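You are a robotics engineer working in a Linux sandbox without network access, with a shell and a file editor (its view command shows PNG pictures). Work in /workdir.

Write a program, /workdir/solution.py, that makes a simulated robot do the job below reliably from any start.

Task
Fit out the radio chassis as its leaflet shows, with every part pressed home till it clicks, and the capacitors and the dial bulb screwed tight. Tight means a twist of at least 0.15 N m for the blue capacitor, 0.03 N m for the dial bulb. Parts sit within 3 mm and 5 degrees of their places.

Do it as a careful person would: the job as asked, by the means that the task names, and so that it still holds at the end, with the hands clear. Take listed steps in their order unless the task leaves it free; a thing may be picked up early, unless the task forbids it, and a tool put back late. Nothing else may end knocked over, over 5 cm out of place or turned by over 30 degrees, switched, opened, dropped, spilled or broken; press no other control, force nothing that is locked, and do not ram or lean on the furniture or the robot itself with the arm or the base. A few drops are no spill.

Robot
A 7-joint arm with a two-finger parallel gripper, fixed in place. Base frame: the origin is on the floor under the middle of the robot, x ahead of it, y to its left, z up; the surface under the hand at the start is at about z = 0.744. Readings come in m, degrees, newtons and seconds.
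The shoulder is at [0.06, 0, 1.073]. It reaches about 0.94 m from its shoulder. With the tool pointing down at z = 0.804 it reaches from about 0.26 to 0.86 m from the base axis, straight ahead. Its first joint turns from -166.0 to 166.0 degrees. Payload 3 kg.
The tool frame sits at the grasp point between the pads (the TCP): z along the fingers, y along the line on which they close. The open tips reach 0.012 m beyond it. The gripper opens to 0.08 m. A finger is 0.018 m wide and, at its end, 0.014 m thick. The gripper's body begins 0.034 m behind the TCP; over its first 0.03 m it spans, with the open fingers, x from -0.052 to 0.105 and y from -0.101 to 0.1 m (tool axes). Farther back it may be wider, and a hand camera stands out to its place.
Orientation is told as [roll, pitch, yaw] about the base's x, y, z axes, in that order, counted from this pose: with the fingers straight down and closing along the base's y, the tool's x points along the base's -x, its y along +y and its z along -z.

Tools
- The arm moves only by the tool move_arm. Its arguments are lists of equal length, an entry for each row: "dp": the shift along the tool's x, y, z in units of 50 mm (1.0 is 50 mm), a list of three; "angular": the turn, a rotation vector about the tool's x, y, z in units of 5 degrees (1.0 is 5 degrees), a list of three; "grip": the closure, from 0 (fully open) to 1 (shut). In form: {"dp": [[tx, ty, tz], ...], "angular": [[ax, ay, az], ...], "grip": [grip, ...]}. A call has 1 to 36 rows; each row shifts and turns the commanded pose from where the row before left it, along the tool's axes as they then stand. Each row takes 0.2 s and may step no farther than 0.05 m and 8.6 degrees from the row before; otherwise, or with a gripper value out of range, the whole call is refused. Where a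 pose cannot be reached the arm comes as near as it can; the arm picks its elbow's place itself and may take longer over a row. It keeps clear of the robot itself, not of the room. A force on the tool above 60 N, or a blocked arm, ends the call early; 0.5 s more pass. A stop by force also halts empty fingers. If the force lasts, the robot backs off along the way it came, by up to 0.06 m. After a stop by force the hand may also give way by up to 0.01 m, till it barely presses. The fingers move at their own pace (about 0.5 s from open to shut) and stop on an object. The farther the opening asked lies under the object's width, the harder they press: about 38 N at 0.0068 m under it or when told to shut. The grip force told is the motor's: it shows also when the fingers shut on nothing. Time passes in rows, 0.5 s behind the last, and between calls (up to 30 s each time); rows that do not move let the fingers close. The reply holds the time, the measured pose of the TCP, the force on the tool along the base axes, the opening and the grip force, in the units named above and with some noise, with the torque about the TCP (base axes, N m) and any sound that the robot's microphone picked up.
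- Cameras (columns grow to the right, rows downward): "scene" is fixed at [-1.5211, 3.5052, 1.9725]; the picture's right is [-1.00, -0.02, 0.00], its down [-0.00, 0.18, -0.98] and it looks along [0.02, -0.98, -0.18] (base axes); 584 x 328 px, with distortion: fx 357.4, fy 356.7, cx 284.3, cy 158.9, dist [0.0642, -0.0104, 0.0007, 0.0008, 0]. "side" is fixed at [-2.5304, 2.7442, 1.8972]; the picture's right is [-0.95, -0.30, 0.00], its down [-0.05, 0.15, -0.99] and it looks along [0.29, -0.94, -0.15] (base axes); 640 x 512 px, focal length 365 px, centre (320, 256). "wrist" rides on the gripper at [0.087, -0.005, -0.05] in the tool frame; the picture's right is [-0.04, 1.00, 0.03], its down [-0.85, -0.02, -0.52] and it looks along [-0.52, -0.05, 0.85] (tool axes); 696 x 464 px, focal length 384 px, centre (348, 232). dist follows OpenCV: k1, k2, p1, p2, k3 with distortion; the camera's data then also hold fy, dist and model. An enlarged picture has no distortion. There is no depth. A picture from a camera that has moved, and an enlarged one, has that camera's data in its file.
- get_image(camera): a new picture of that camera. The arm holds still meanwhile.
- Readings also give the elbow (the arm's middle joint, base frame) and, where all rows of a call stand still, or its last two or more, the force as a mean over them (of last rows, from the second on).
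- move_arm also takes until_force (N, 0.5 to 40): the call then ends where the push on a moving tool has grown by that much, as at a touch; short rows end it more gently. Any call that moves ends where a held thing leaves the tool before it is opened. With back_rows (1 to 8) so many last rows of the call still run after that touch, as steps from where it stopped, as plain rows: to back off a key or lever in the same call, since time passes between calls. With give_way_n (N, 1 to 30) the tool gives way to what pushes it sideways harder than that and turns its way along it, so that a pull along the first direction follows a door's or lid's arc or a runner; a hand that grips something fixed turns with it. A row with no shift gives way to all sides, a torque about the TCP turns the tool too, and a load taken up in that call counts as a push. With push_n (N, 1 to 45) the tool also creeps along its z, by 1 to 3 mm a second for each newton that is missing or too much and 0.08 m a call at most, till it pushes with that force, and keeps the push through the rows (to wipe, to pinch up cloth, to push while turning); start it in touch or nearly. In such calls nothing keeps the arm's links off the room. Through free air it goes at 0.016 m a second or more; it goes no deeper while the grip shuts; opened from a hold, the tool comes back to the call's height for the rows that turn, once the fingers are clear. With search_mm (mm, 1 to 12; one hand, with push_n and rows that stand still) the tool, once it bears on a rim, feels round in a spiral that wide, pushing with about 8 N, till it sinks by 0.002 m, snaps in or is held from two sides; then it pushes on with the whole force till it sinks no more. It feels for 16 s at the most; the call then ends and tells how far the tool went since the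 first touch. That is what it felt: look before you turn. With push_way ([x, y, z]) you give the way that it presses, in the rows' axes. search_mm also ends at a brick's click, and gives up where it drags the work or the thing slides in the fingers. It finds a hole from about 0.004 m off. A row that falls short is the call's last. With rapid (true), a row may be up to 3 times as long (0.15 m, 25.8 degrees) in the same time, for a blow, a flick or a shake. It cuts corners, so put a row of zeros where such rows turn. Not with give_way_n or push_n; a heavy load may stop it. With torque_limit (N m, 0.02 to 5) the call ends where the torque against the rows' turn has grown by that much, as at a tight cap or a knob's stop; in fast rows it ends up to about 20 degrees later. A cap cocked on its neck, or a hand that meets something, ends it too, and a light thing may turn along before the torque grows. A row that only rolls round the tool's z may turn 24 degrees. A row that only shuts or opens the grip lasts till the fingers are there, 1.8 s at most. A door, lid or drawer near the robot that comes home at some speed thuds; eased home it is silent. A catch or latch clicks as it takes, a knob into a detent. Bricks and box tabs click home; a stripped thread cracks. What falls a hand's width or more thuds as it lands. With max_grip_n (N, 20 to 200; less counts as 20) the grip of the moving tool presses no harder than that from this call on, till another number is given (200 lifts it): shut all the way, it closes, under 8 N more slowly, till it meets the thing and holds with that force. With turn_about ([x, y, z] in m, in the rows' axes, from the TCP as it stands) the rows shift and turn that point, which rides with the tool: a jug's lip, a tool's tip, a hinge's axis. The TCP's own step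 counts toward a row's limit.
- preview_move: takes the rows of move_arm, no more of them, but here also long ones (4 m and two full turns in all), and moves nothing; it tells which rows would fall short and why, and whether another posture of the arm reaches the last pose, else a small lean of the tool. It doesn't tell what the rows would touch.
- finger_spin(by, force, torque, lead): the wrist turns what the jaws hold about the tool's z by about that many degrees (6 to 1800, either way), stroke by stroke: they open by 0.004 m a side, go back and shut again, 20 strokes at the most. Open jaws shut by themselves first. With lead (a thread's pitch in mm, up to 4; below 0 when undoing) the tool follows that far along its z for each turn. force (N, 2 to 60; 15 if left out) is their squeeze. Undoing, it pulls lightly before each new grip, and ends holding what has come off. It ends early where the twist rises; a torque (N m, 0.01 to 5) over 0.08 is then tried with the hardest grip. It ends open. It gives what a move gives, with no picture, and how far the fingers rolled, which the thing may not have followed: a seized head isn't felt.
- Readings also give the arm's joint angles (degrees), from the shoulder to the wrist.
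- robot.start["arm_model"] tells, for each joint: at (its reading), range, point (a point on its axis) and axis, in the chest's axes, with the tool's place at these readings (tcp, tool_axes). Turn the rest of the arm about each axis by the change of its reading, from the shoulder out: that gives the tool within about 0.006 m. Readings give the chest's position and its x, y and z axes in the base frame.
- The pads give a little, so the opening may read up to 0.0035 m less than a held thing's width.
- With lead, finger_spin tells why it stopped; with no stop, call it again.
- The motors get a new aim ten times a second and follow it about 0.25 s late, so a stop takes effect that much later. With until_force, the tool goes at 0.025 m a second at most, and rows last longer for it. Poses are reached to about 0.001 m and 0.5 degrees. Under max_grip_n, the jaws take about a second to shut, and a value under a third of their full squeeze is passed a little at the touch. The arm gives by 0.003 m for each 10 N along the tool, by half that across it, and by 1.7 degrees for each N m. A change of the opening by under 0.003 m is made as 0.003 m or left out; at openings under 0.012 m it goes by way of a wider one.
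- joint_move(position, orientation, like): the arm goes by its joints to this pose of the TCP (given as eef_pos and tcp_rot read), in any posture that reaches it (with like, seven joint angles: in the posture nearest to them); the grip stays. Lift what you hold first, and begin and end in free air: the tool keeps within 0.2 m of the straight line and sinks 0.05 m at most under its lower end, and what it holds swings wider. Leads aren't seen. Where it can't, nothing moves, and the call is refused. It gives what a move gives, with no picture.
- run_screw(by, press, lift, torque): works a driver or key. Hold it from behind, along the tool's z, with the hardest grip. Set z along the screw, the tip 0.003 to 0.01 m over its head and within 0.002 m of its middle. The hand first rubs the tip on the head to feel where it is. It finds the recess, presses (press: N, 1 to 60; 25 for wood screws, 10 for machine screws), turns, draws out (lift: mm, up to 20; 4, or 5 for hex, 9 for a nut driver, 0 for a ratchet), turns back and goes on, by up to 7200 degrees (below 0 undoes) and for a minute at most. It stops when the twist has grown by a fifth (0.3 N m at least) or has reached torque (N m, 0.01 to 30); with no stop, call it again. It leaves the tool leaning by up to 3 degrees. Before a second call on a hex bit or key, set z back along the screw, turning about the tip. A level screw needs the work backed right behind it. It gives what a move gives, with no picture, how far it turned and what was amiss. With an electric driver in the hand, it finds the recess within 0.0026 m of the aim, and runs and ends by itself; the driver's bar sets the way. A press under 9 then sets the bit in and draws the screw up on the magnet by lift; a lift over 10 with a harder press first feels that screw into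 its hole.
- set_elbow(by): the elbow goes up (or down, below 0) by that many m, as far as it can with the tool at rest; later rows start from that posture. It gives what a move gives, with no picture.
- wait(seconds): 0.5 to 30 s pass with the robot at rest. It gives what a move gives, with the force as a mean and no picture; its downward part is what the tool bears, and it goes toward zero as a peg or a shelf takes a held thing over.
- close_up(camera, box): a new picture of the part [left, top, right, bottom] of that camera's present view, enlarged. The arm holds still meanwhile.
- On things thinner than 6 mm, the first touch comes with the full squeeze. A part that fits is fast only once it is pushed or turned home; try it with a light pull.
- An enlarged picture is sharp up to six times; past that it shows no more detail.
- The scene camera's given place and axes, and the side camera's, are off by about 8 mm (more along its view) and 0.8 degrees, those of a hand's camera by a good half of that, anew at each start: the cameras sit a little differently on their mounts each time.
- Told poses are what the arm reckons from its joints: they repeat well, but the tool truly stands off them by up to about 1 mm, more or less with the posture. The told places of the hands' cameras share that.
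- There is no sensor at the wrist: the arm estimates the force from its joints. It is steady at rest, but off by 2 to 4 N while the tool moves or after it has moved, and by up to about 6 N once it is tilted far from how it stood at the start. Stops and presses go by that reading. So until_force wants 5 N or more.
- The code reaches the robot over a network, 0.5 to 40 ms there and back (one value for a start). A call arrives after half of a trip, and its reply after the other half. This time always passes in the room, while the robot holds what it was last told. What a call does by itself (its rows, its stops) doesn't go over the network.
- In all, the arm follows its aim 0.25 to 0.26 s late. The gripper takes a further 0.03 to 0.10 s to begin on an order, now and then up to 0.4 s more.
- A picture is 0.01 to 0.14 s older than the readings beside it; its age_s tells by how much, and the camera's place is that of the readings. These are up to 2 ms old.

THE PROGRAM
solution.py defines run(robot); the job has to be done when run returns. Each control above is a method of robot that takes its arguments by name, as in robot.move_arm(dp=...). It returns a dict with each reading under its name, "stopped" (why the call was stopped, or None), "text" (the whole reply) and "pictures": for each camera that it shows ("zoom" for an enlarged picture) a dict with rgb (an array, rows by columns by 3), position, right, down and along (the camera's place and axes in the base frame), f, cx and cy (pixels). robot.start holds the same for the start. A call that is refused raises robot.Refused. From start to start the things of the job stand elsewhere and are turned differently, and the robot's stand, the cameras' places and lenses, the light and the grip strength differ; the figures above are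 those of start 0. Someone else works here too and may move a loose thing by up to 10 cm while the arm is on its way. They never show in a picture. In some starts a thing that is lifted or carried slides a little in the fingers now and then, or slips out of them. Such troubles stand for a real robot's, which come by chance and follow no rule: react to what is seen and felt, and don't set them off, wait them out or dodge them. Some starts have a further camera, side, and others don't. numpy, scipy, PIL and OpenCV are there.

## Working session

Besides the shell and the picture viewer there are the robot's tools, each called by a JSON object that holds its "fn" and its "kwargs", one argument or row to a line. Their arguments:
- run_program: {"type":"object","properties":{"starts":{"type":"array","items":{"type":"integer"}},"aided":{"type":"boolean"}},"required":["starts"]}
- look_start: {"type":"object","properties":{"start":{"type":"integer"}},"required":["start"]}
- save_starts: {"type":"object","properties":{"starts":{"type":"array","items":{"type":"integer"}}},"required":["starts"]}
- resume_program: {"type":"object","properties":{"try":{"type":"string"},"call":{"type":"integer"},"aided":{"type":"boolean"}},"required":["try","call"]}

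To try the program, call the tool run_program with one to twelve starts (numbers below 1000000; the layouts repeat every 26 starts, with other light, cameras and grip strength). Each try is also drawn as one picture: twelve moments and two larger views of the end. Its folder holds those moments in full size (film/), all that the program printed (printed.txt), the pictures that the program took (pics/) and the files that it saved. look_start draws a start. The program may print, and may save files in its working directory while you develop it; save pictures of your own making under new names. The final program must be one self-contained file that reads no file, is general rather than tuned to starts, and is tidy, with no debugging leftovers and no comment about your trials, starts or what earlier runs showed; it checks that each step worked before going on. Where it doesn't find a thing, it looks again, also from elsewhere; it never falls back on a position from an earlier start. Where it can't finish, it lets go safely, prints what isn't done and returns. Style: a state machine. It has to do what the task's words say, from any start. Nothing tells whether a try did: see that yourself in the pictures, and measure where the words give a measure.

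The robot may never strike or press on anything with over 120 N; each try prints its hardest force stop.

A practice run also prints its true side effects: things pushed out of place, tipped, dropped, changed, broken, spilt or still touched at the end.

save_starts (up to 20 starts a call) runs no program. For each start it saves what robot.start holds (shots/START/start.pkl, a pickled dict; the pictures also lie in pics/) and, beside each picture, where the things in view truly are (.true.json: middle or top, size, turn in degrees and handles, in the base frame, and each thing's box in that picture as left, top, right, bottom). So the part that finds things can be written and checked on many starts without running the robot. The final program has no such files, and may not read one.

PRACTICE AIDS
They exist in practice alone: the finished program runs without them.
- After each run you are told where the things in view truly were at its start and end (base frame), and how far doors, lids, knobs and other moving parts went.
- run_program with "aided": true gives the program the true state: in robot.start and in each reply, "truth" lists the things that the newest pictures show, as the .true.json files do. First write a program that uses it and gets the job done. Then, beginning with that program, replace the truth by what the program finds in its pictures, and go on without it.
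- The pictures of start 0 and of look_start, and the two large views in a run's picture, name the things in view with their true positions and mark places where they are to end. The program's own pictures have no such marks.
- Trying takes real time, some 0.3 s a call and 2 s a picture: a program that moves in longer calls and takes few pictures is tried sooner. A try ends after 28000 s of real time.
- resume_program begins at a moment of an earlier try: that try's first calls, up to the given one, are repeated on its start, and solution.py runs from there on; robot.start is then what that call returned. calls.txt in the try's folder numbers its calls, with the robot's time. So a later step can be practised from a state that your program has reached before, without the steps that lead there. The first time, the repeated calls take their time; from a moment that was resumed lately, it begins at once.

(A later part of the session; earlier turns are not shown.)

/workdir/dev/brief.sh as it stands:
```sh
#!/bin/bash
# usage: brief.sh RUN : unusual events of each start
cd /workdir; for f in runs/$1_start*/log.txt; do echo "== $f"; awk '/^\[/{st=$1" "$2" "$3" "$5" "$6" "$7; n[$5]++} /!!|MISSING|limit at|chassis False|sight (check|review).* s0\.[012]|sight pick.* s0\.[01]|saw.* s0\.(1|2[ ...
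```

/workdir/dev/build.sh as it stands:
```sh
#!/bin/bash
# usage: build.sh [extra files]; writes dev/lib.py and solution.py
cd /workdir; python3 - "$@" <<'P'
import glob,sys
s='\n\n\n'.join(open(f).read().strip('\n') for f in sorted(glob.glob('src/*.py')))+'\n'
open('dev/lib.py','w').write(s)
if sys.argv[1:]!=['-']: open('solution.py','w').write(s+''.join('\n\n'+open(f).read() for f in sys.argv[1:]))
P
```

```bash
cd /workdir && python3 dev/grasps.py 043 | grep -v "^(" | head; grep -B4 -A4 "60 N\|force.*limit\|above" runs/043_start25/log.txt | cut -c1-220 | head -20; grep -A3 "grasp coil" runs/044_start48/log.txt | cut -c1-170 | grep -A3 "use2" | head -12; dev/brief.sh 043 150 | grep -v "MISSING\|hand does not" | head -50
```

```text
044_start50 capacitor 2 12.5 90.0 0.0 -0.0 2.9 67.6 None met
044_start50 glass valve 0 0.4 0.0 90.0 -0.0 9.0 19.5 18.1 met
044_start50 glass valve 0 0.4 -0.0 90.0 -0.0 9.0 19.5 18.1 met
044_start50 glass valve 0 0.6 -0.0 90.0 0.0 9.0 19.5 18.1 met
044_start50 glass valve 0 0.7 0.0 90.0 0.0 9.0 19.5 18.1 met
044_start50 glass valve 1 7.6 -0.0 45.0 -14.0 2.1 19.5 0.0 miss
044_start50 glass valve 1 4.6 -0.0 45.0 -0.0 3.5 19.5 0.0 miss
044_start50 glass valve 2 16.9 -90.0 0.0 -1.0 0.9 55.4 0.0 miss
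044_start50 glass valve 2 25.6 -90.0 0.0 -0.0 0.9 55.4 0.0 miss
044_start50 glass valve 1 4.4 -0.0 45.0 0.0 3.5 19.5 0.0 miss
   short 5.5 aside [-0.4  0.5]
[906s #504 p109 cpu36] PRESS gold valve
      #505 move_arm {'push_n': 10} [487.6 246.5 867.6] F [-0.4, -0.4, 8.4] T [-0.3, -0.14, 0.12] w 0.0226 | mean force: [-0.29, -0.36, 7.58]
      #506 move_arm {'push_n': 18} [487.6 246.2 866.7] F [-0.8, -0.6, 16.7] T [-0.32, -0.13, 0.1] w 0.0226 | mean force: [-0.74, -0.61, 15.5]
      #507 move_arm {'push_n': 26} [487.6 246.3 863. ] F [0.0, -0.6, 1.2] T [-0.35, -0.18, 0.1] w 0.0226 | mean force: [-0.51, -0.88, 17.35] / heard: snap / stopped in row 2: the force on the tool passed its limit at 60 
[911s #509 p109 cpu37] CHECK gold valve
   chassis True moved [0.  0.2 0.2] 0.02 err []
   sight check gold valve s0.69 tilt 0 at [0.488 0.246 0.832] off [ 0.   0.2 -0.5]
[912s #511 p110 cpu37] INSPECT red valve
   grasp coil use2 c9.1 skew0 lean-20 roll-0 at [ 6.  0. 13.] w30.5 open45 xyz [0.457 0.331 0.749]
[149s #118 p39 cpu21] PICK coil
   sight pick coil s0.67 tilt 97 (true 98) err [-0.2 -1.2 -0.1] off [ 0.1  0.3 -0. ]
      #125 move_arm {} [464.3 335.  760.3] F [-0.6, 0.4, 0.7] T [-0.44, -0.01, 0.19] w 0.029 | mean force: [-0.44, 0.29, 0.73]
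--
   grasp coil use2 c11.1 skew-90 lean0 roll1 at [-1. -0.  3.] w61.1 open75 xyz [0.739 0.487 0.745]
[258s #197 p52 cpu25] PICK coil
   sight pick coil s0.76 tilt 91 (true 90) err [-0.4 -0.7 -0.7] off [-0.3  0.2  0. ]
      #203 move_arm {} [739.9 486.2 748.4] F [1.7, 0.0, 2.8] T [-0.33, 0.13, 0.11] w 0.0605 | mean force: [0.92, 0.75, 2.04]
--
   grasp coil use2 c11.2 skew-90 lean0 roll0 at [-1. -0.  3.] w61.1 open75 xyz [0.747 0.49  0.745]
[291s #225 p59 cpu26] PICK coil
== runs/043_start148/log.txt
[424s #250 p62 PRESS fuse | !! SETBACK stopped in row 2: the held thing left the tool [ 0.588 -0.154 0.822] [ -46. 26. 25. 132. -36. 17. -151.]
[1122s #833 p254 cpu112] END 325 ['fuse', 'aerial rod', 'capacitor', 'capacitor', 'gold valve', 'grey valve', 'red valve', 'glass valve', 'glass valve
SET_DOWN:3 READ:1 RECOVER:1 INSPECT:5 SCREW:1 PICK:5 CHECK:1 END:1 INSERT:2 OVERLOOK:1 SURVEY:6 FINISH:1 PRESS:1 
== runs/043_start168/log.txt
[158s #122 p40 PICK dial bulb | sight pick dial bulb s0.01 tilt 89 at [ 0.662 -0.399 0.74 ] off [ 0.1 -0. 0. ]
[1099s #593 p123 SET_DOWN red valve | held red valve s0.67 tilt 7 at [ 0.146 -0.481 0.833] | prior red valve s0.65 tilt 0 at [ 0.151 -0.484 0.833] sli
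[1717s #1028 p199 PRESS screening can | !! SETBACK the part does not click [ 0.531 -0.18 0.835] [-16. 17. -5. 137. 4. 26. -27.]
[1822s #1103 p211 PRESS screening can | !! SETBACK the part does not click [ 0.405 -0.396 0.838] [-49. 19. 0. 132. -1. 28. 18.]
[1966s #1212 p230 cpu70] END 276 []
SET_DOWN:23 READ:1 REVIEW:1 RECOVER:2 INSPECT:41 SCREW:3 PICK:40 CHECK:16 END:1 INSERT:18 OVERLOOK:1 SURVEY:1 FINISH:1 PRESS:15 
== runs/043_start20/log.txt
[851s #452 p100 PICK grey valve | sight pick screening can s0.04 tilt 90 at [ 0.742 -0.059 0.749] off [-0.2 0.2 0. ]
[926s #502 p110 INSERT grey valve | held grey valve s0.73 tilt 1 at [ 0.665 -0.049 0.89 ] | prior grey valve s0.31 tilt 0 at [ 0.664 -0.049 0.896] sli
[1287s #767 p156 SET_DOWN glass valve | !! SETBACK stopped in row 7: the held thing left the tool [0.706 0.148 0.873] [ 25. 39. -15. 91. 11. 61. 6.]
[1677s #1049 p205 PRESS screening can | !! SETBACK the part does not click [0.536 0.121 0.836] [ 4. 16. 9. 139. -6. 25. -15.]
[1701s #1066 p207 PRESS screening can | !! SETBACK the part does not click [ 0.537 -0.005 0.836] [ -3. 14. 2. 142. -3. 23. 39.]
[1835s #1156 p222 PRESS screening can | !! SETBACK the part does not click [0.536 0.121 0.837] [ 23. 16. -8. 139. 6. 24. -24.]
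[1991s #1265 p241 cpu79] END 280 []
SET_DOWN:24 READ:1 REVIEW:1 RECOVER:4 INSPECT:42 SCREW:3 PICK:41 SEARCH:1 CHECK:16 END:1 INSERT:19 OVERLOOK:1 SURVEY:1 FINISH:1 PRESS:16 
== runs/043_start21/log.txt
[498s #311 p75 PICK capacitor | sight pick capacitor s0.00 tilt 90 at [0.6 0.103 0.754] off [ 0.2 -0. -0. ]
[788s #450 p99 INSERT capacitor | !! SETBACK stopped in row 4: the held thing left the tool [0.036 0.652 0.954] [ 104. 26. -13. 102. 7. 54. -104.]
[1884s #1141 p226 PRESS screening can | !! SETBACK the part does not click [0.335 0.503 0.848] [ 63. 24. -1. 123. 2. 32. -24.]
[2017s #1233 p241 PRESS screening can | !! SETBACK the part does not click [0.513 0.321 0.846] [ 42. 22. -7. 127. 4. 31. 39.]
[2172s #1345 p260 cpu133] END 281 []
SET_DOWN:23 READ:1 REVIEW:1 RECOVER:3 INSPECT:46 SCREW:3 PICK:42 MAKE_ROOM:3 SEARCH:2 CHECK:16 END:1 INSERT:19 OVERLOOK:1 SURVEY:1 FINISH:1 PRESS:15 
== runs/043_start22/log.txt
[1571s #931 p184 cpu104] END 271 ['coil', 'screening can', 'screening can', 'screening can']
SET_DOWN:17 READ:1 RECOVER:6 INSPECT:36 SCREW:3 PICK:29 CHECK:12 END:1 INSERT:12 OVERLOOK:1 SURVEY:1 FINISH:1 PRESS:9 
== runs/043_start23/log.txt
[761s #388 p88 PICK gold valve | sight pick gold valve s0.03 tilt 86 at [0.656 0.28 0.76 ] off [ 0.7 -0.1 0. ]
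[1140s #633 p131 INSPECT glass valve | saw glass valve s0.18 tilt 0 at [0.455 0.156 0.774]
[1895s #1166 p222 cpu106] END 273 []
SET_DOWN:22 READ:1 REVIEW:1 INSPECT:40 SCREW:3 PICK:39 CHECK:16 END:1 INSERT:16 OVERLOOK:1 SURVEY:1 FINISH:1 PRESS:13 
== runs/043_start24/log.txt
[364s #215 p56 PRESS fuse | !! SETBACK stopped in row 2: the held thing left the tool [ 0.478 -0.381 0.83 ] [ -61. 26. 16. 124. 26. 31. -106.]
[1039s #776 p240 cpu118] END 307 ['fuse', 'aerial rod', 'capacitor', 'capacitor', 'gold valve', 'grey valve', 'red valve', 'glass valve', 'glass valve
SET_DOWN:2 READ:1 RECOVER:1 INSPECT:6 SCREW:1 PICK:4 SEARCH:2 CHECK:1 END:1 INSERT:2 OVERLOOK:1 SURVEY:6 FINISH:1 PRESS:1 
== runs/043_start25/log.txt
[816s #437 p97 INSERT grey valve | held grey valve s0.84 tilt 1 at [0.49 0.316 0.87 ] | prior grey valve s0.31 tilt 0 at [0.49 0.316 0.873] slid 3.6
[906s #504 p109 PRESS gold valve | #507 move_arm {'push_n': 26} [487.6 246.3 863. ] F [0.0, -0.6, 1.2]  w 0.0226 |  / heard: snap / stopped in row 2: 
[1259s #755 p152 SET_DOWN glass valve | held glass valve s0.76 tilt 3 at [0.112 0.623 0.83 ] | prior glass valve s0.59 tilt 0 at [0.111 0.623 0.835] s
[1770s #1131 p219 cpu58] END 284 []
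SET_DOWN:21 READ:1 REVIEW:1 INSPECT:37 SCREW:3 PICK:37 CHECK:16 END:1 INSERT:16 OVERLOOK:1 SURVEY:1 FINISH:1 PRESS:13 
```

```bash
cd /workdir && dev/build.sh dev/hook.py && wc -l solution.py && ls src dev | head -100
```

```text
2392 solution.py
dev:
base.py
brief.sh
build.sh
cans.py
chk.py
e1.py
e2.py
e3.py
e4.py
e5.py
ed.py
grasps.py
hook.py
leaf.py
leaf2.py
lib.py
mont.py
p1.py
p2.py
p3.py
p4.py
p5.py
ph.py
pr.sh
q1.py
r1.py
rl.py
scores.py
slips.py
snaps.py
st.py
stress.py
stress2.py
t1.py
t10.py
t11.py
t12.py
t13.py
t14.py
t15.py
t16.py
t17.py
t18.py
t19.py
t2.py
t20.py
t21.py
t22.py
t23.py
t24.py
t25.py
t26.py
t27.py
t28.py
t29.py
t3.py
t30.py
t31.py
t32.py
t33.py
t4.py
t40.py
t41.py
t42.py
t43.py
t44.py
t45.py
t46.py
t47.py
t48.py
t49.py
t5.py
t50.py
t51.py
t52.py
t53.py
t54.py
t55.py
t56.py
t57.py
t58.py
t59.py
t6.py
t60.py
t61.py
t62.py
t63.py
t64.py
t65.py
t7.py
t8.py
t9.py
t_cal.py
util.py
variants.txt
x0.py
x1.py
x2.py
```

```bash
cd /workdir && cat src/80_job.py
```

```text
# ---------------------------------------------------------------- the job

THREAD_PITCH = 1.5
LEAST_TURN = 450  # degrees; a thread that binds sooner is crossed
FIRST_TOUCH = {"dial bulb": 4.1, "fuse": 4.5, "aerial rod": 4.5, "capacitor": 4.8, "glass valve": 6.5, "coil": 4,
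               "screening can": 11, **dict.fromkeys(PRINTED_VALVES, 6.5)}  # mm short of the seat
PUSHES = (10, 18, 26, 34, 41, MOST_PUSH, 51)
MATCHED = ("screening can",)  # these look alike, but each clicks in one of their seats only
STEADY = CLIPPED + ("coil", "screening can")  # these rest in their seats even before they click
AWKWARD = 16  # the cost of a grasp that may well fail
MOST_EFFORT = 150


class State(Enum):
    OVERLOOK = auto()
    SURVEY = auto()
    READ = auto()
    CHOOSE = auto()
    SEARCH = auto()
    INSPECT = auto()
    MAKE_ROOM = auto()
    PICK = auto()
    SET_DOWN = auto()
    INSERT = auto()
    PRESS = auto()
    TAMP = auto()
    SCREW = auto()
    CHECK = auto()
    REVIEW = auto()
    RECOVER = auto()
    RETAKE = auto()
    FINISH = auto()
    DONE = auto()


EFFORTS = {State.OVERLOOK: 15, State.SURVEY: 25, State.READ: 10, State.MAKE_ROOM: 10, State.RETAKE: 5, State.SEARCH: 3}


def cost_of(move):
    return move.cost if move else 99


def aim(pose, held, goal):
    """The pose nearest to the given one that has the held part at the goal."""
    axis = pose.axes @ held.axis
    axes = spin(np.cross(axis, goal.axis) * np.sign(axis @ goal.axis)) @ pose.axes
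    return Pose(goal.centre - axes @ held.centre, axes)


class Job:
    """The state machine; each state is the method of its name, which returns the next state."""

    def __init__(self, robot):
        self.arm = Arm(robot)
        self.bench = Bench(self.arm)
        self.swings = cycle((0, 35, -35))
        self.leaflet_read = self.reviewed = False
        self.part = self.grasp = None  # the part to be taken next, and how
        self.held = None  # the part in the hand, in the tool's axes
        self.fumbles = 0  # setbacks since it was taken
        self.seating = None  # how the hand is to bring it home
        self.silent_tries = 0  # pressings since the last click
        self.turned = 0  # degrees by which it has been screwed in
        self.failed_grasps, self.used_spots = [], []

    def run(self):
        state = State.OVERLOOK
        while state is not State.DONE:
            seat = self.seat
            if seat:
                seat.effort += EFFORTS.get(state, 1)
                state = State.FINISH if seat.effort > MOST_EFFORT else state
            else:
                state = State.FINISH if self.reviewed else State.REVIEW
            try:
                state = getattr(self, state.name.lower())()
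            except (Setback, ValueError, IndexError, cv2.error) as setback:  # errors arise if pictures show too little
                print(f"{state.name.lower()}: {setback}")
                state = State.DONE if state is State.FINISH else State.RECOVER
        left = [seat.name for seat in self.bench.seats if not seat.done]
        print("Not fitted: " + ", ".join(left) if left else "All parts are fitted.")

    @property
    def seat(self):
        return next((seat for seat in self.bench.seats if not seat.done), None)

    # ---- looking

    def overlook(self):
        self.bench.overlook(next(self.swings))
        return State.SURVEY

    def survey(self):
        self.bench.survey()
        return State.CHOOSE

    def read(self):
        self.leaflet_read = self.bench.read_leaflet()
        if not self.leaflet_read:
            raise Setback("no leaflet shows the chassis")
        return State.CHOOSE

    def inspect(self):
        self.bench.inspect(self.part)
        return State.CHOOSE

    def search(self):
        self.bench.search(self.bench.leads.pop())
        return State.CHOOSE

    def choose(self):
        bench, self.seating = self.bench, None
        if not bench.kinds:
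            return State.SURVEY if bench.chassis else State.OVERLOOK
        if not self.leaflet_read:
            return State.READ
        if not bench.missing():
            bench.leads.clear()
        if bench.leads:
            return State.SEARCH
        parts = self.hemmed_in() or [part for part in bench.loose if part.kind.name == self.seat.name]
        if not parts:
            return State.SURVEY
        self.part, self.grasp = self.easiest(parts)
        if not self.grasp:
            self.part, self.grasp = self.easiest([self.part] + self.in_the_way(parts))
        if self.part not in bench.just_seen:
            return State.INSPECT
        if cost_of(self.grasp) > AWKWARD and self.room_helps():
            return State.MAKE_ROOM
        if not self.grasp:
            bench.just_seen = []
            self.seat.effort += 20
            raise Setback(f"the hand does not get at the {self.part.kind.name}")
        return State.PICK

    def easiest(self, parts):
        """The part that is the easiest to take, and its grasp."""
        grasps = [(part, plan_grasp(self.arm, self.bench.scene, part, self.failed_grasps, self.seating_cost))
                  for part in parts]
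        return min(grasps, key=lambda pair: cost_of(pair[1]) - 2 * (pair[0] in self.bench.just_seen))

    def seating_for(self, held, width, leeway):
        bench = self.bench
        seated = bench.seated(bench.free_seats(held.kind.name)[0])
        return plan_seating(self.arm, bench.scene, held, width, seated, bench.blindness, leeway)

    def seating_cost(self, held, width):
        with_ease = self.seating_for(held, width, 0)
        if with_ease:
            return min(0.3 * with_ease.cost, 3)
        return 5.5 if self.seating_for(held, width, 0.7 * LEEWAY) else np.inf

    def in_the_way(self, parts):
        """The loose parts without which the hand would get at one of these."""
        return [other for part, other in product(parts, self.bench.loose)
                if other is not part and flat_distance(other.centre, part.centre) < 0.13
                and plan_grasp(self.arm, self.bench.scene.without(other), part)]

    def hemmed_in(self):
        """The loose parts that lie on the chassis, or would be hard to get at once the next seat is filled."""
        seat, now, parts = self.seat, self.bench.scene, []
        seated = self.bench.seated(seat)
        for part in self.bench.loose:
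            if (np.abs(self.bench.chassis.design(part.centre)[:2]) < PLATE_HALF).all():
                parts.append(part)
            elif not seat.cleared and flat_distance(part.centre, seated.centre) < 0.2:
                later = cost_of(plan_grasp(self.arm, now.plus(seated), part))
                if later > 12 and later > cost_of(plan_grasp(self.arm, now, part)) + 1:
                    parts.append(part)
        seat.cleared = not parts
        return parts

    def room_helps(self):
        """Whether the part would be easier to take with the chassis drawn away from it."""
        arm, bench, shift = self.arm, self.bench, self.bench.shift_away(self.part)
        if np.linalg.norm(shift) < 0.01 or not plan_drawing(arm, bench.scene, bench.chassis, shift):
            return False
        then = plan_grasp(arm, bench.after_drawing(shift).scene, self.part, self.failed_grasps)
        return cost_of(then) < cost_of(self.grasp) - 3

    # ---- handling

    def make_room(self):
        """Draws the chassis a little away from the part."""
        arm, bench = self.arm, self.bench
        bench.refind_chassis()
        scene, shift = bench.scene, bench.shift_away(self.part)
        hold = plan_drawing(arm, scene, bench.chassis, shift)
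        if not hold:
            raise Setback("there is no hold on the chassis")
        arm.opening = hold.opening
        arm.swing_over(hold.pose.shifted(0.04 * UP), scene)
        arm.come_down(hold.pose, scene)
        arm.set_opening(0)
        arm.follow(hold.pose.shifted(shift), 0.012, until_force=30)
        shift = (arm.pose.position - hold.pose.position) * [1, 1, 0]
        bench.chassis, bench.drawn = bench.after_drawing(shift).chassis, bench.drawn + shift
        self.let_go(hold.opening)
        bench.refind_chassis()
        return State.INSPECT

    def pick(self):
        arm, bench, part, grasp, scene = self.arm, self.bench, self.part, self.grasp, self.bench.scene
        bench.just_seen = []
        self.failed_grasps.append((part, grasp.pose))
        hover = grasp.pose.shifted(0.04 * way_out(grasp.pose.axes))
        arm.opening = grasp.opening
        arm.swing_over(hover, scene)
        arm.come_down(hover, scene)
        if bench.doubts(part) < 2 and not bench.shows_loose(bench.camera.shoot(), part):
            self.failed_grasps.pop()
            return self.doubt("it is not seen between the fingers")
        arm.come_down(grasp.pose, scene)
        arm.set_opening(0)
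        least, most = sorted((grasp.width, 2 * part.kind.radius))
        if not 0.5 * least < arm.width < most + 3 * MM:
            arm.set_opening(grasp.opening)
            arm.feel(hover, 0.025, 15)
            return self.doubt("the fingers have not shut on it")
        held = arm.pose.to_tool(part)
        if arm.width < 2 * part.kind.radius + 2 * MM:
            held = replace(held, centre=held.centre * [1, 0, 1], axis=unit(held.axis * [1, 0, 1]))
        bench.loose.remove(part)
        self.held, self.fumbles = held, 0
        arm.glide(hover, 0.05)
        self.failed_grasps.pop()
        return self.with_held()

    def doubt(self, reason):
        """Looks for the part again: nearby and on the whole table by turns."""
        print(f"{self.part.kind.name}: {reason}")
        self.bench.doubted.append(self.part)
        return State.INSPECT if self.bench.doubts(self.part) % 2 else State.SURVEY

    def with_held(self):
        name = self.held.kind.name
        ready = self.grasp.use == FIT and name == self.seat.name and self.fumbles < 2 * len(self.bench.free_seats(name))
        return State.INSERT if ready else State.SET_DOWN

    def look_at_held(self):
        """A view from here, with the held part masked, and how far that part has slid in the fingers."""
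        view, pose = self.bench.camera.shoot(), self.arm.pose
        if self.arm.empty:
            raise Setback("the part has left the fingers")
        expected = pose.to_world(self.held)
        seen = fit_held(view, pose, expected, self.bench.scene.hidden)
        self.held = pose.to_tool(seen)
        view.mask(seen.skin())
        return view, apart(seen, expected)

    def let_go(self, opening):
        arm, self.held = self.arm, None
        arm.relax()
        arm.set_opening(opening)
        away = arm.pose.shifted(0.045 * way_out(arm.pose.axes))
        arm.follow(away, 0.07)
        if arm.stopped:  # the robot may take the release for a slip
            arm.feel(away, 0.025, 15)

    def set_down(self):
        arm, bench, scene = self.arm, self.bench, self.bench.scene
        spots = free_spots(scene, (arm.pose.position + bench.seated(self.seat).centre) / 2, self.used_spots)
        for _ in range(3):
            can_stand = self.held.axis[2] < -0.5 and self.held.kind.name not in CLIPPED
            move = (can_stand and plan_setting_down(arm, scene, self.held, True, *spots)
                    or plan_setting_down(arm, scene, self.held, False, *spots))
            if not move:
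                raise Setback("there is no place to set the part down")
            goal = move.pose.to_world(self.held)
            arm.swing_over(move.pose, scene, self.held)
            if goal.axis[2] < 0.7 or self.look_at_held()[1] < 4 * MM:
                break
        if goal.axis[2] > 0.7 or self.fumbles:
            self.used_spots.append(goal.centre)
        pose = aim(move.pose, self.held, goal)
        arm.come_down(pose.shifted(16 * MM * UP), scene, self.held)
        arm.feel(pose.shifted(-4 * MM * UP), 0.008)
        self.part = replace(goal, score=1.0)
        bench.loose.append(self.part)
        self.let_go(move.opening)
        return State.INSPECT

    def insert(self):
        arm, bench, seat = self.arm, self.bench, self.seat
        arm.clicked, self.turned = False, 0
        for attempt in range(4):
            seated = bench.seated(seat)
            self.seating = self.seating_for(self.held, arm.width, 0.85 * LEEWAY)
            if not self.seating:
                return State.SET_DOWN
            arm.swing_over(self.seating.pose.shifted(0.04 * UP), bench.scene, self.held)
            view, slid = self.look_at_held()
            if not bench.track_chassis([view]) and attempt == 0:
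                bench.refind_chassis(self.held)
            elif slid + apart(seated, bench.seated(seat)) < 5 * MM:
                break
        touch = FIRST_TOUCH[seat.name] * MM
        pose = aim(self.seating.pose, self.held, bench.seated(seat))
        arm.glide(Pose(np.append(pose.position[:2], arm.pose.position[2]), pose.axes), 0.03)
        arm.come_down(pose.shifted(UP * (touch + 12 * MM)), bench.scene, self.held)
        bench.track_chassis([self.look_at_held()[0]])
        pose = self.seating.pose = aim(self.seating.pose, self.held, bench.seated(seat))
        arm.glide(pose.shifted(UP * (touch + 8 * MM)), 0.02)
        arm.feel(pose.shifted(-2 * MM * UP), 0.007)
        for help_in in ({}, {"search_mm": 3}):
            if self.short_of_seat() > touch + 1.5 * MM and not arm.clicked:
                arm.push(10, **help_in)
        if self.short_of_seat() > touch + 3 * MM and not arm.clicked:
            raise Setback("the part has not entered its seat")
        return State.SCREW if seat.name in TIGHTENING else State.PRESS

    def short_of_seat(self):
        return self.arm.pose.position[2] - self.seating.pose.position[2]

    def most_push(self):
        """A part that rests too high or too low to be in its own seat gets light pushes; the hardest comes last."""
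        matched = self.held and self.seat.name in MATCHED
        rounds = (self.silent_tries + 1) / (len(self.bench.free_seats(self.seat.name)) if matched else 1)
        if matched and self.short_of_seat() > 1.9 * MM:
            return PUSHES[1]
        if matched and self.short_of_seat() < 0 and rounds < 1:
            return PUSHES[2]
        return PUSHES[-1] if rounds > 2 else MOST_PUSH

    def push_till_click(self, travel):
        """Pushes harder and harder, unless the hand goes aside or sinks too far; tells whether it sank so far."""
        arm, start, sunk = self.arm, self.arm.pose.position, False
        for force in PUSHES:
            if arm.clicked or sunk or force > self.most_push() or flat_distance(arm.pose.position, start) > 3.5 * MM:
                break
            arm.push(force)
            sunk = start[2] - arm.pose.position[2] > travel
        arm.relax()
        self.silent_tries = 0 if arm.clicked else self.silent_tries + 1
        return sunk

    def press(self):
        sunk = self.push_till_click(self.short_of_seat() + 4 * MM)
        if not (self.arm.clicked or self.seat.name in (STEADY if sunk else CLIPPED)):
            raise Setback("the part does not click")
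        self.let_go(self.seating.opening)
        return State.CHECK if self.arm.clicked else State.TAMP

    def tamp(self):
        """Presses with the shut fingertips on a part that slid in the grip or sprang loose, or else takes it back."""
        arm, seating = self.arm, self.seating
        arm.set_opening(0)
        if arm.feel(seating.pose, 0.008):
            self.push_till_click(10 * MM)
        arm.glide(seating.pose.shifted(0.045 * UP), 0.05)
        arm.set_opening(seating.opening)
        if arm.clicked:
            return State.CHECK
        self.grip_in_seat()
        raise Setback("the part does not click")

    def grip_in_seat(self):
        self.arm.feel(self.seating.pose, 0.015)
        self.arm.set_opening(0)
        self.held = self.seating.pose.to_tool(self.bench.seated(self.seat))
        if self.arm.empty:
            raise Setback("the part is not felt in its seat")

    def screw(self):
        """Turns the part till it is tight and a further try moves it no more; failing that, turns it out again."""
        arm, (squeeze, twist) = self.arm, TIGHTENING[self.seat.name]
        arm.relax()
        for by, firmness in ((1400, 1), (600, 1), (200, 1), (200, 2), (200, 2)):
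            arm.call("finger_spin", by=by, lead=THREAD_PITCH, force=firmness * squeeze, torque=twist)
            self.turned += arm.rolled
            if "twist" in arm.stopped and arm.rolled < 30:
                if self.turned < LEAST_TURN:
                    break
                self.let_go(self.seating.opening)
                return State.CHECK
        arm.call("finger_spin", by=-min(self.turned + LEAST_TURN, 1800), lead=-THREAD_PITCH, force=40)
        arm.set_opening(0)
        raise Setback("the part does not screw home")

    def check(self):
        view = self.bench.camera.shoot()
        if self.seat.name not in TIGHTENING and not self.arm.clicked:
            return State.TAMP
        if not self.bench.confirm(self.seat, [view]):
            raise Setback("the part is not seen in its seat")
        self.used_spots = []
        return State.CHOOSE

    def review(self):
        """Looks whether all parts still sit in their seats, but for those that the cans hide."""
        bench, self.reviewed = self.bench, True
        middle = bench.chassis.world(UP * PLATE_TOP)
        views = bench.views_around(middle, 0.32, 0.08, azimuth(middle) + np.array([60, 300, 180]))
        for seat in bench.seats:
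            if seat.name != "glass valve" and views:
                bench.confirm(seat, views)
        return State.CHOOSE

    def recover(self):
        """Backs off, and goes on with the part if the hand still has it; one that withstands a pull is in its seat."""
        arm, bench = self.arm, self.bench
        self.fumbles += 1
        arm.relax()
        if self.held:
            arm.rest(2)
            if arm.empty:
                self.held = None
                bench.leads.append(arm.pose.position)
        if self.held and self.fumbles > 7:
            self.put_down_here()
        elif bench.table and bench.scene.height(arm.pose.position) < 0.16:
            if arm.feel(arm.pose.shifted(0.03 * way_out(arm.pose.axes)), 0.02, 15) and self.held:
                bench.leads.append(arm.pose.position)
                self.let_go(arm.width + 2 * SLACKS[1])
                arm.clicked = self.seat.name not in TIGHTENING
        arm.unwind()
        if not self.held:
            return State.RETAKE if self.seating else State.CHOOSE
        bench.put_off(self.seat)
        return self.with_held()

    def retake(self):
        """Looks whether the part has stayed in its seat without the fingers, and goes on with it there."""
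        arm, bench, seat = self.arm, self.bench, self.seat
        seating, self.seating = self.seating, None
        views = bench.seat_views(seat)
        if arm.clicked:
            bench.confirm(seat, views)
        elif any(bench.shows_seated(views, seat, CLEAR, short * MM) for short in (0, FIRST_TOUCH[seat.name])):
            arm.opening, self.seating = seating.opening, seating
            arm.swing_over(seating.pose.shifted(0.06 * UP), bench.scene.plus(bench.seated(seat)))
            self.grip_in_seat()
            return State.SCREW if seat.name in TIGHTENING else State.PRESS
        return State.CHOOSE

    def put_down_here(self):
        arm = self.arm
        arm.feel(arm.pose.shifted(-UP * self.bench.scene.height(arm.pose.position)), 0.02)
        self.bench.leads.append(arm.pose.position)
        self.let_go(arm.width + 0.01)

    def finish(self):
        arm = self.arm
        if self.held:
            try:
                self.set_down()
            except Setback:
                self.put_down_here()
        arm.glide(arm.pose.shifted(UP * max(ROUGH_TABLE_Z + 0.3 - arm.pose.position[2], 0.01)), 0.1)
        return State.DONE


def run(robot):
    Job(robot).run()
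```

```bash
cd /workdir; df -h /workdir | tail -1; free -m | head -2; cat dev/hook.py | head -80
```

```text
/dev/vda        252G   12G   70G  14% /
               total        used        free      shared  buff/cache   available
Mem:            3984         386        3144          13         724        3597
import pickle, time, sys, os
np.set_printoptions(suppress=True,linewidth=200,precision=3,legacy='1.25')
cv2.setNumThreads(1)
NAMES={'dial bulb':'dial bulb','white fuse':'fuse','black aerial rod':'aerial rod','red valve':'red valve','gold valve':'gold valve','grey valve':'grey valve','blue capacitor':'capacitor','small glass valve':'glass valve','copper coil':'coil','screening can':'screening can'}
MAX_CALLS,MAX_REAL,T0=2600,170*60,time.time()
class Log:
    f=None; truth=[]; pics=0; calls=0; clock=0; data=[]; state=''; tool=None
def log(*a):
    print(*a,file=Log.f,flush=True)
def plain(p): return p and (p.kind.name,p.centre,p.axis,p.score)
def true_of(p):
    T=[t for t in Log.truth if NAMES.get(t['name'])==p.kind.name]
    return min(T,key=lambda t:np.linalg.norm(p.centre-t['centre'])) if T else None
def err(p,axes=np.eye(3)):
    t=true_of(p); return f"{p.kind.name} s{p.score:.2f} tilt {angle_between(p.axis,UP):.0f}"+(f" (true {t['tilt']}) err {((p.centre-t['centre'])@axes*1000).round(1)}" if t else f' at {p.centre}')
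class Proxy:
    def __init__(s,r): s.r=r; s.start=r.start; s.Refused=r.Refused
    def __getattr__(s,n):
        def f(**k):
            if Log.calls>=MAX_CALLS or time.time()-T0>MAX_REAL: raise SystemExit('dev limit')
            d=getattr(s.r,n)(**k); Log.calls+=1; Log.clock=d.get('clock',Log.clock)
            if n=='get_image':
                Log.pics+=1; Log.truth=d.get('truth') or []
                if 'heard' in d['text']: log('      get_image',re.findall('heard.*',d['text']))
            else:
                extra=[l for l in d['text'].split('\n') if l and not l.startswith(('clock','eef_pos','tcp_rot','ft_force','wrist_torque','grip_width','finger_force','joint angles','elbow','chest','joints allow','stops so far'))]
                if d['stopped'] or (Log.state in('pick','make_room') and k.get('grip')==[1,1]) or (Log.state in('press','tamp') and d['ft_force'][2]>40) or 'push_n' in k or k.get('until_force')==30 or n=='finger_spin' or any('heard' in l or 'reach' in l or 'short' in l for l in extra):
                    log(f'      #{Log.calls}',n,{a:b for a,b in k.items() if a not in('dp','angular','grip','push_way')},np.array(d['eef_pos'])*1000,'F',d['ft_force'],'T',d['wrist_torque'],'w',d['grip_width'],'|',' / '.join(extra).replace("the force on the tool changed by as much as was asked; the commanded pose now lies on the row's line, as far along as the tool got",'UF')[:400])
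            return d
        return f
def hook(job):
    import types
    bench,arm=job.bench,job.arm
    def wrap(name):
        f=getattr(job,name)
        def g():
            Log.state=name
            if name!='choose': log(f'[{Log.clock:.0f}s #{Log.calls} p{Log.pics} cpu{time.process_time():.0f}] {name.upper()}',job.seat and job.seat.name)
            try: r=f()
            except (ValueError,IndexError,TypeError,AttributeError,KeyError,cv2.error):
                import traceback; log('   !! ERROR',traceback.format_exc()); raise Setback('error')
            except Setback as e: log('   !! SETBACK',e,arm.pose.position,np.degrees(arm.joints).round()); raise
            if name=='choose' and r is State.PICK:
                h=job.grasp.pose.to_tool(job.part); A=job.grasp.pose.axes
                log(f'   grasp {job.part.kind.name} use{job.grasp.use} c{job.grasp.cost:.1f} skew{np.degrees(np.arcsin(np.clip(h.axis[1],-1,1))):.0f} lean{np.degrees(np.arcsin(np.clip(-h.axis[2],-1,1))):.0f} roll{np.degrees(np.arcsin(A[2,1])):.0f} at {(h.centre*1000).round()} w{job.grasp.width*1000:.1f} open{job.grasp.opening*1000:.0f} xyz {job.part.centre}')
            if name in('inspect','search'):
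                for p in bench.just_seen: log('   saw',err(p))
            if name in('inspect','search','survey') and bench.missing(): log('   MISSING',dict(bench.missing()))
            if name=='survey': log('   found',[(p.kind.name,round(p.score,2)) for p in bench.loose],'scale',bench.chassis.scale)
            if name=='read': log('   ',[s.name for s in bench.seats[5:8]])
            if name in('insert','press') and job.held and job.seating: log(f'   short {job.short_of_seat()*1000:.1f} aside',((arm.pose.position-job.seating.pose.position)*1000).round(1)[:2])
            return r
        setattr(job,name,g)
    for s in State:
        if s is not State.DONE: wrap(s.name.lower())
    shoot=bench.camera.shoot
    def shoot2():
        v=shoot()
        Log.data.append(dict(pic=Log.pics,call=Log.calls,state=Log.state,p=arm.pose.position,R=arm.pose.axes,w=arm.width,q=arm.joints,truth=Log.truth,held=plain(job.held),part=plain(job.part),seat=job.seat and vars(job.seat).copy(),chassis=bench.chassis and vars(bench.chassis).copy(),err=bench.camera.mount_error,white=bench.white,loose=[plain(p) for p in bench.loose],done=[s.done for s in bench.seats],names=[s.name for s in bench.seats],
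            table=bench.table and (vars(bench.table.frame),bench.table.low,bench.table.high),cards=[vars(k) for k in bench.cards],holders=[vars(h.frame) for h in bench.holders]))
        return v
    bench.camera.shoot=shoot2
    lah=job.look_at_held
    def lah2():
        before=arm.pose.to_world(job.held); r=lah(); log('   held',err(arm.pose.to_world(job.held),arm.pose.axes),'| prior',err(before,arm.pose.axes).split('err')[-1],f'slid {r[1]*1000:.1f}'); return r
    job.look_at_held=lah2
    sg=bench.sighting
    def sg2(views,part,*a):
        r=sg(views,part,*a); log('   sight',Log.state,err(r),'off',((r.centre-part.centre)*1000).round(1)); return r
    bench.sighting=sg2
    tc=bench.track_chassis
    def tc2(views):
        c=bench.chassis; r=tc(views); T=[t for t in Log.truth if 'chassis' in t['name']]
        log('   chassis',r,'moved',((bench.chassis.origin-c.origin)*1000).round(1),round(bench.chassis.yaw-c.yaw,2),'err',T and ((bench.chassis.origin-T[0]['centre'])[:2]*1000).round(1)); return r
    bench.track_chassis=tc2
def run(robot):
    Log.f=open('log.txt','w'); job=Job(Proxy(robot)); hook(job)
    try: job.run()
    finally:
        log(f'[{Log.clock:.0f}s #{Log.calls} p{Log.pics} cpu{time.process_time():.0f}] END',__import__('resource').getrusage(0).ru_maxrss//1024,[s.name for s in job.bench.seats if not s.done])
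```

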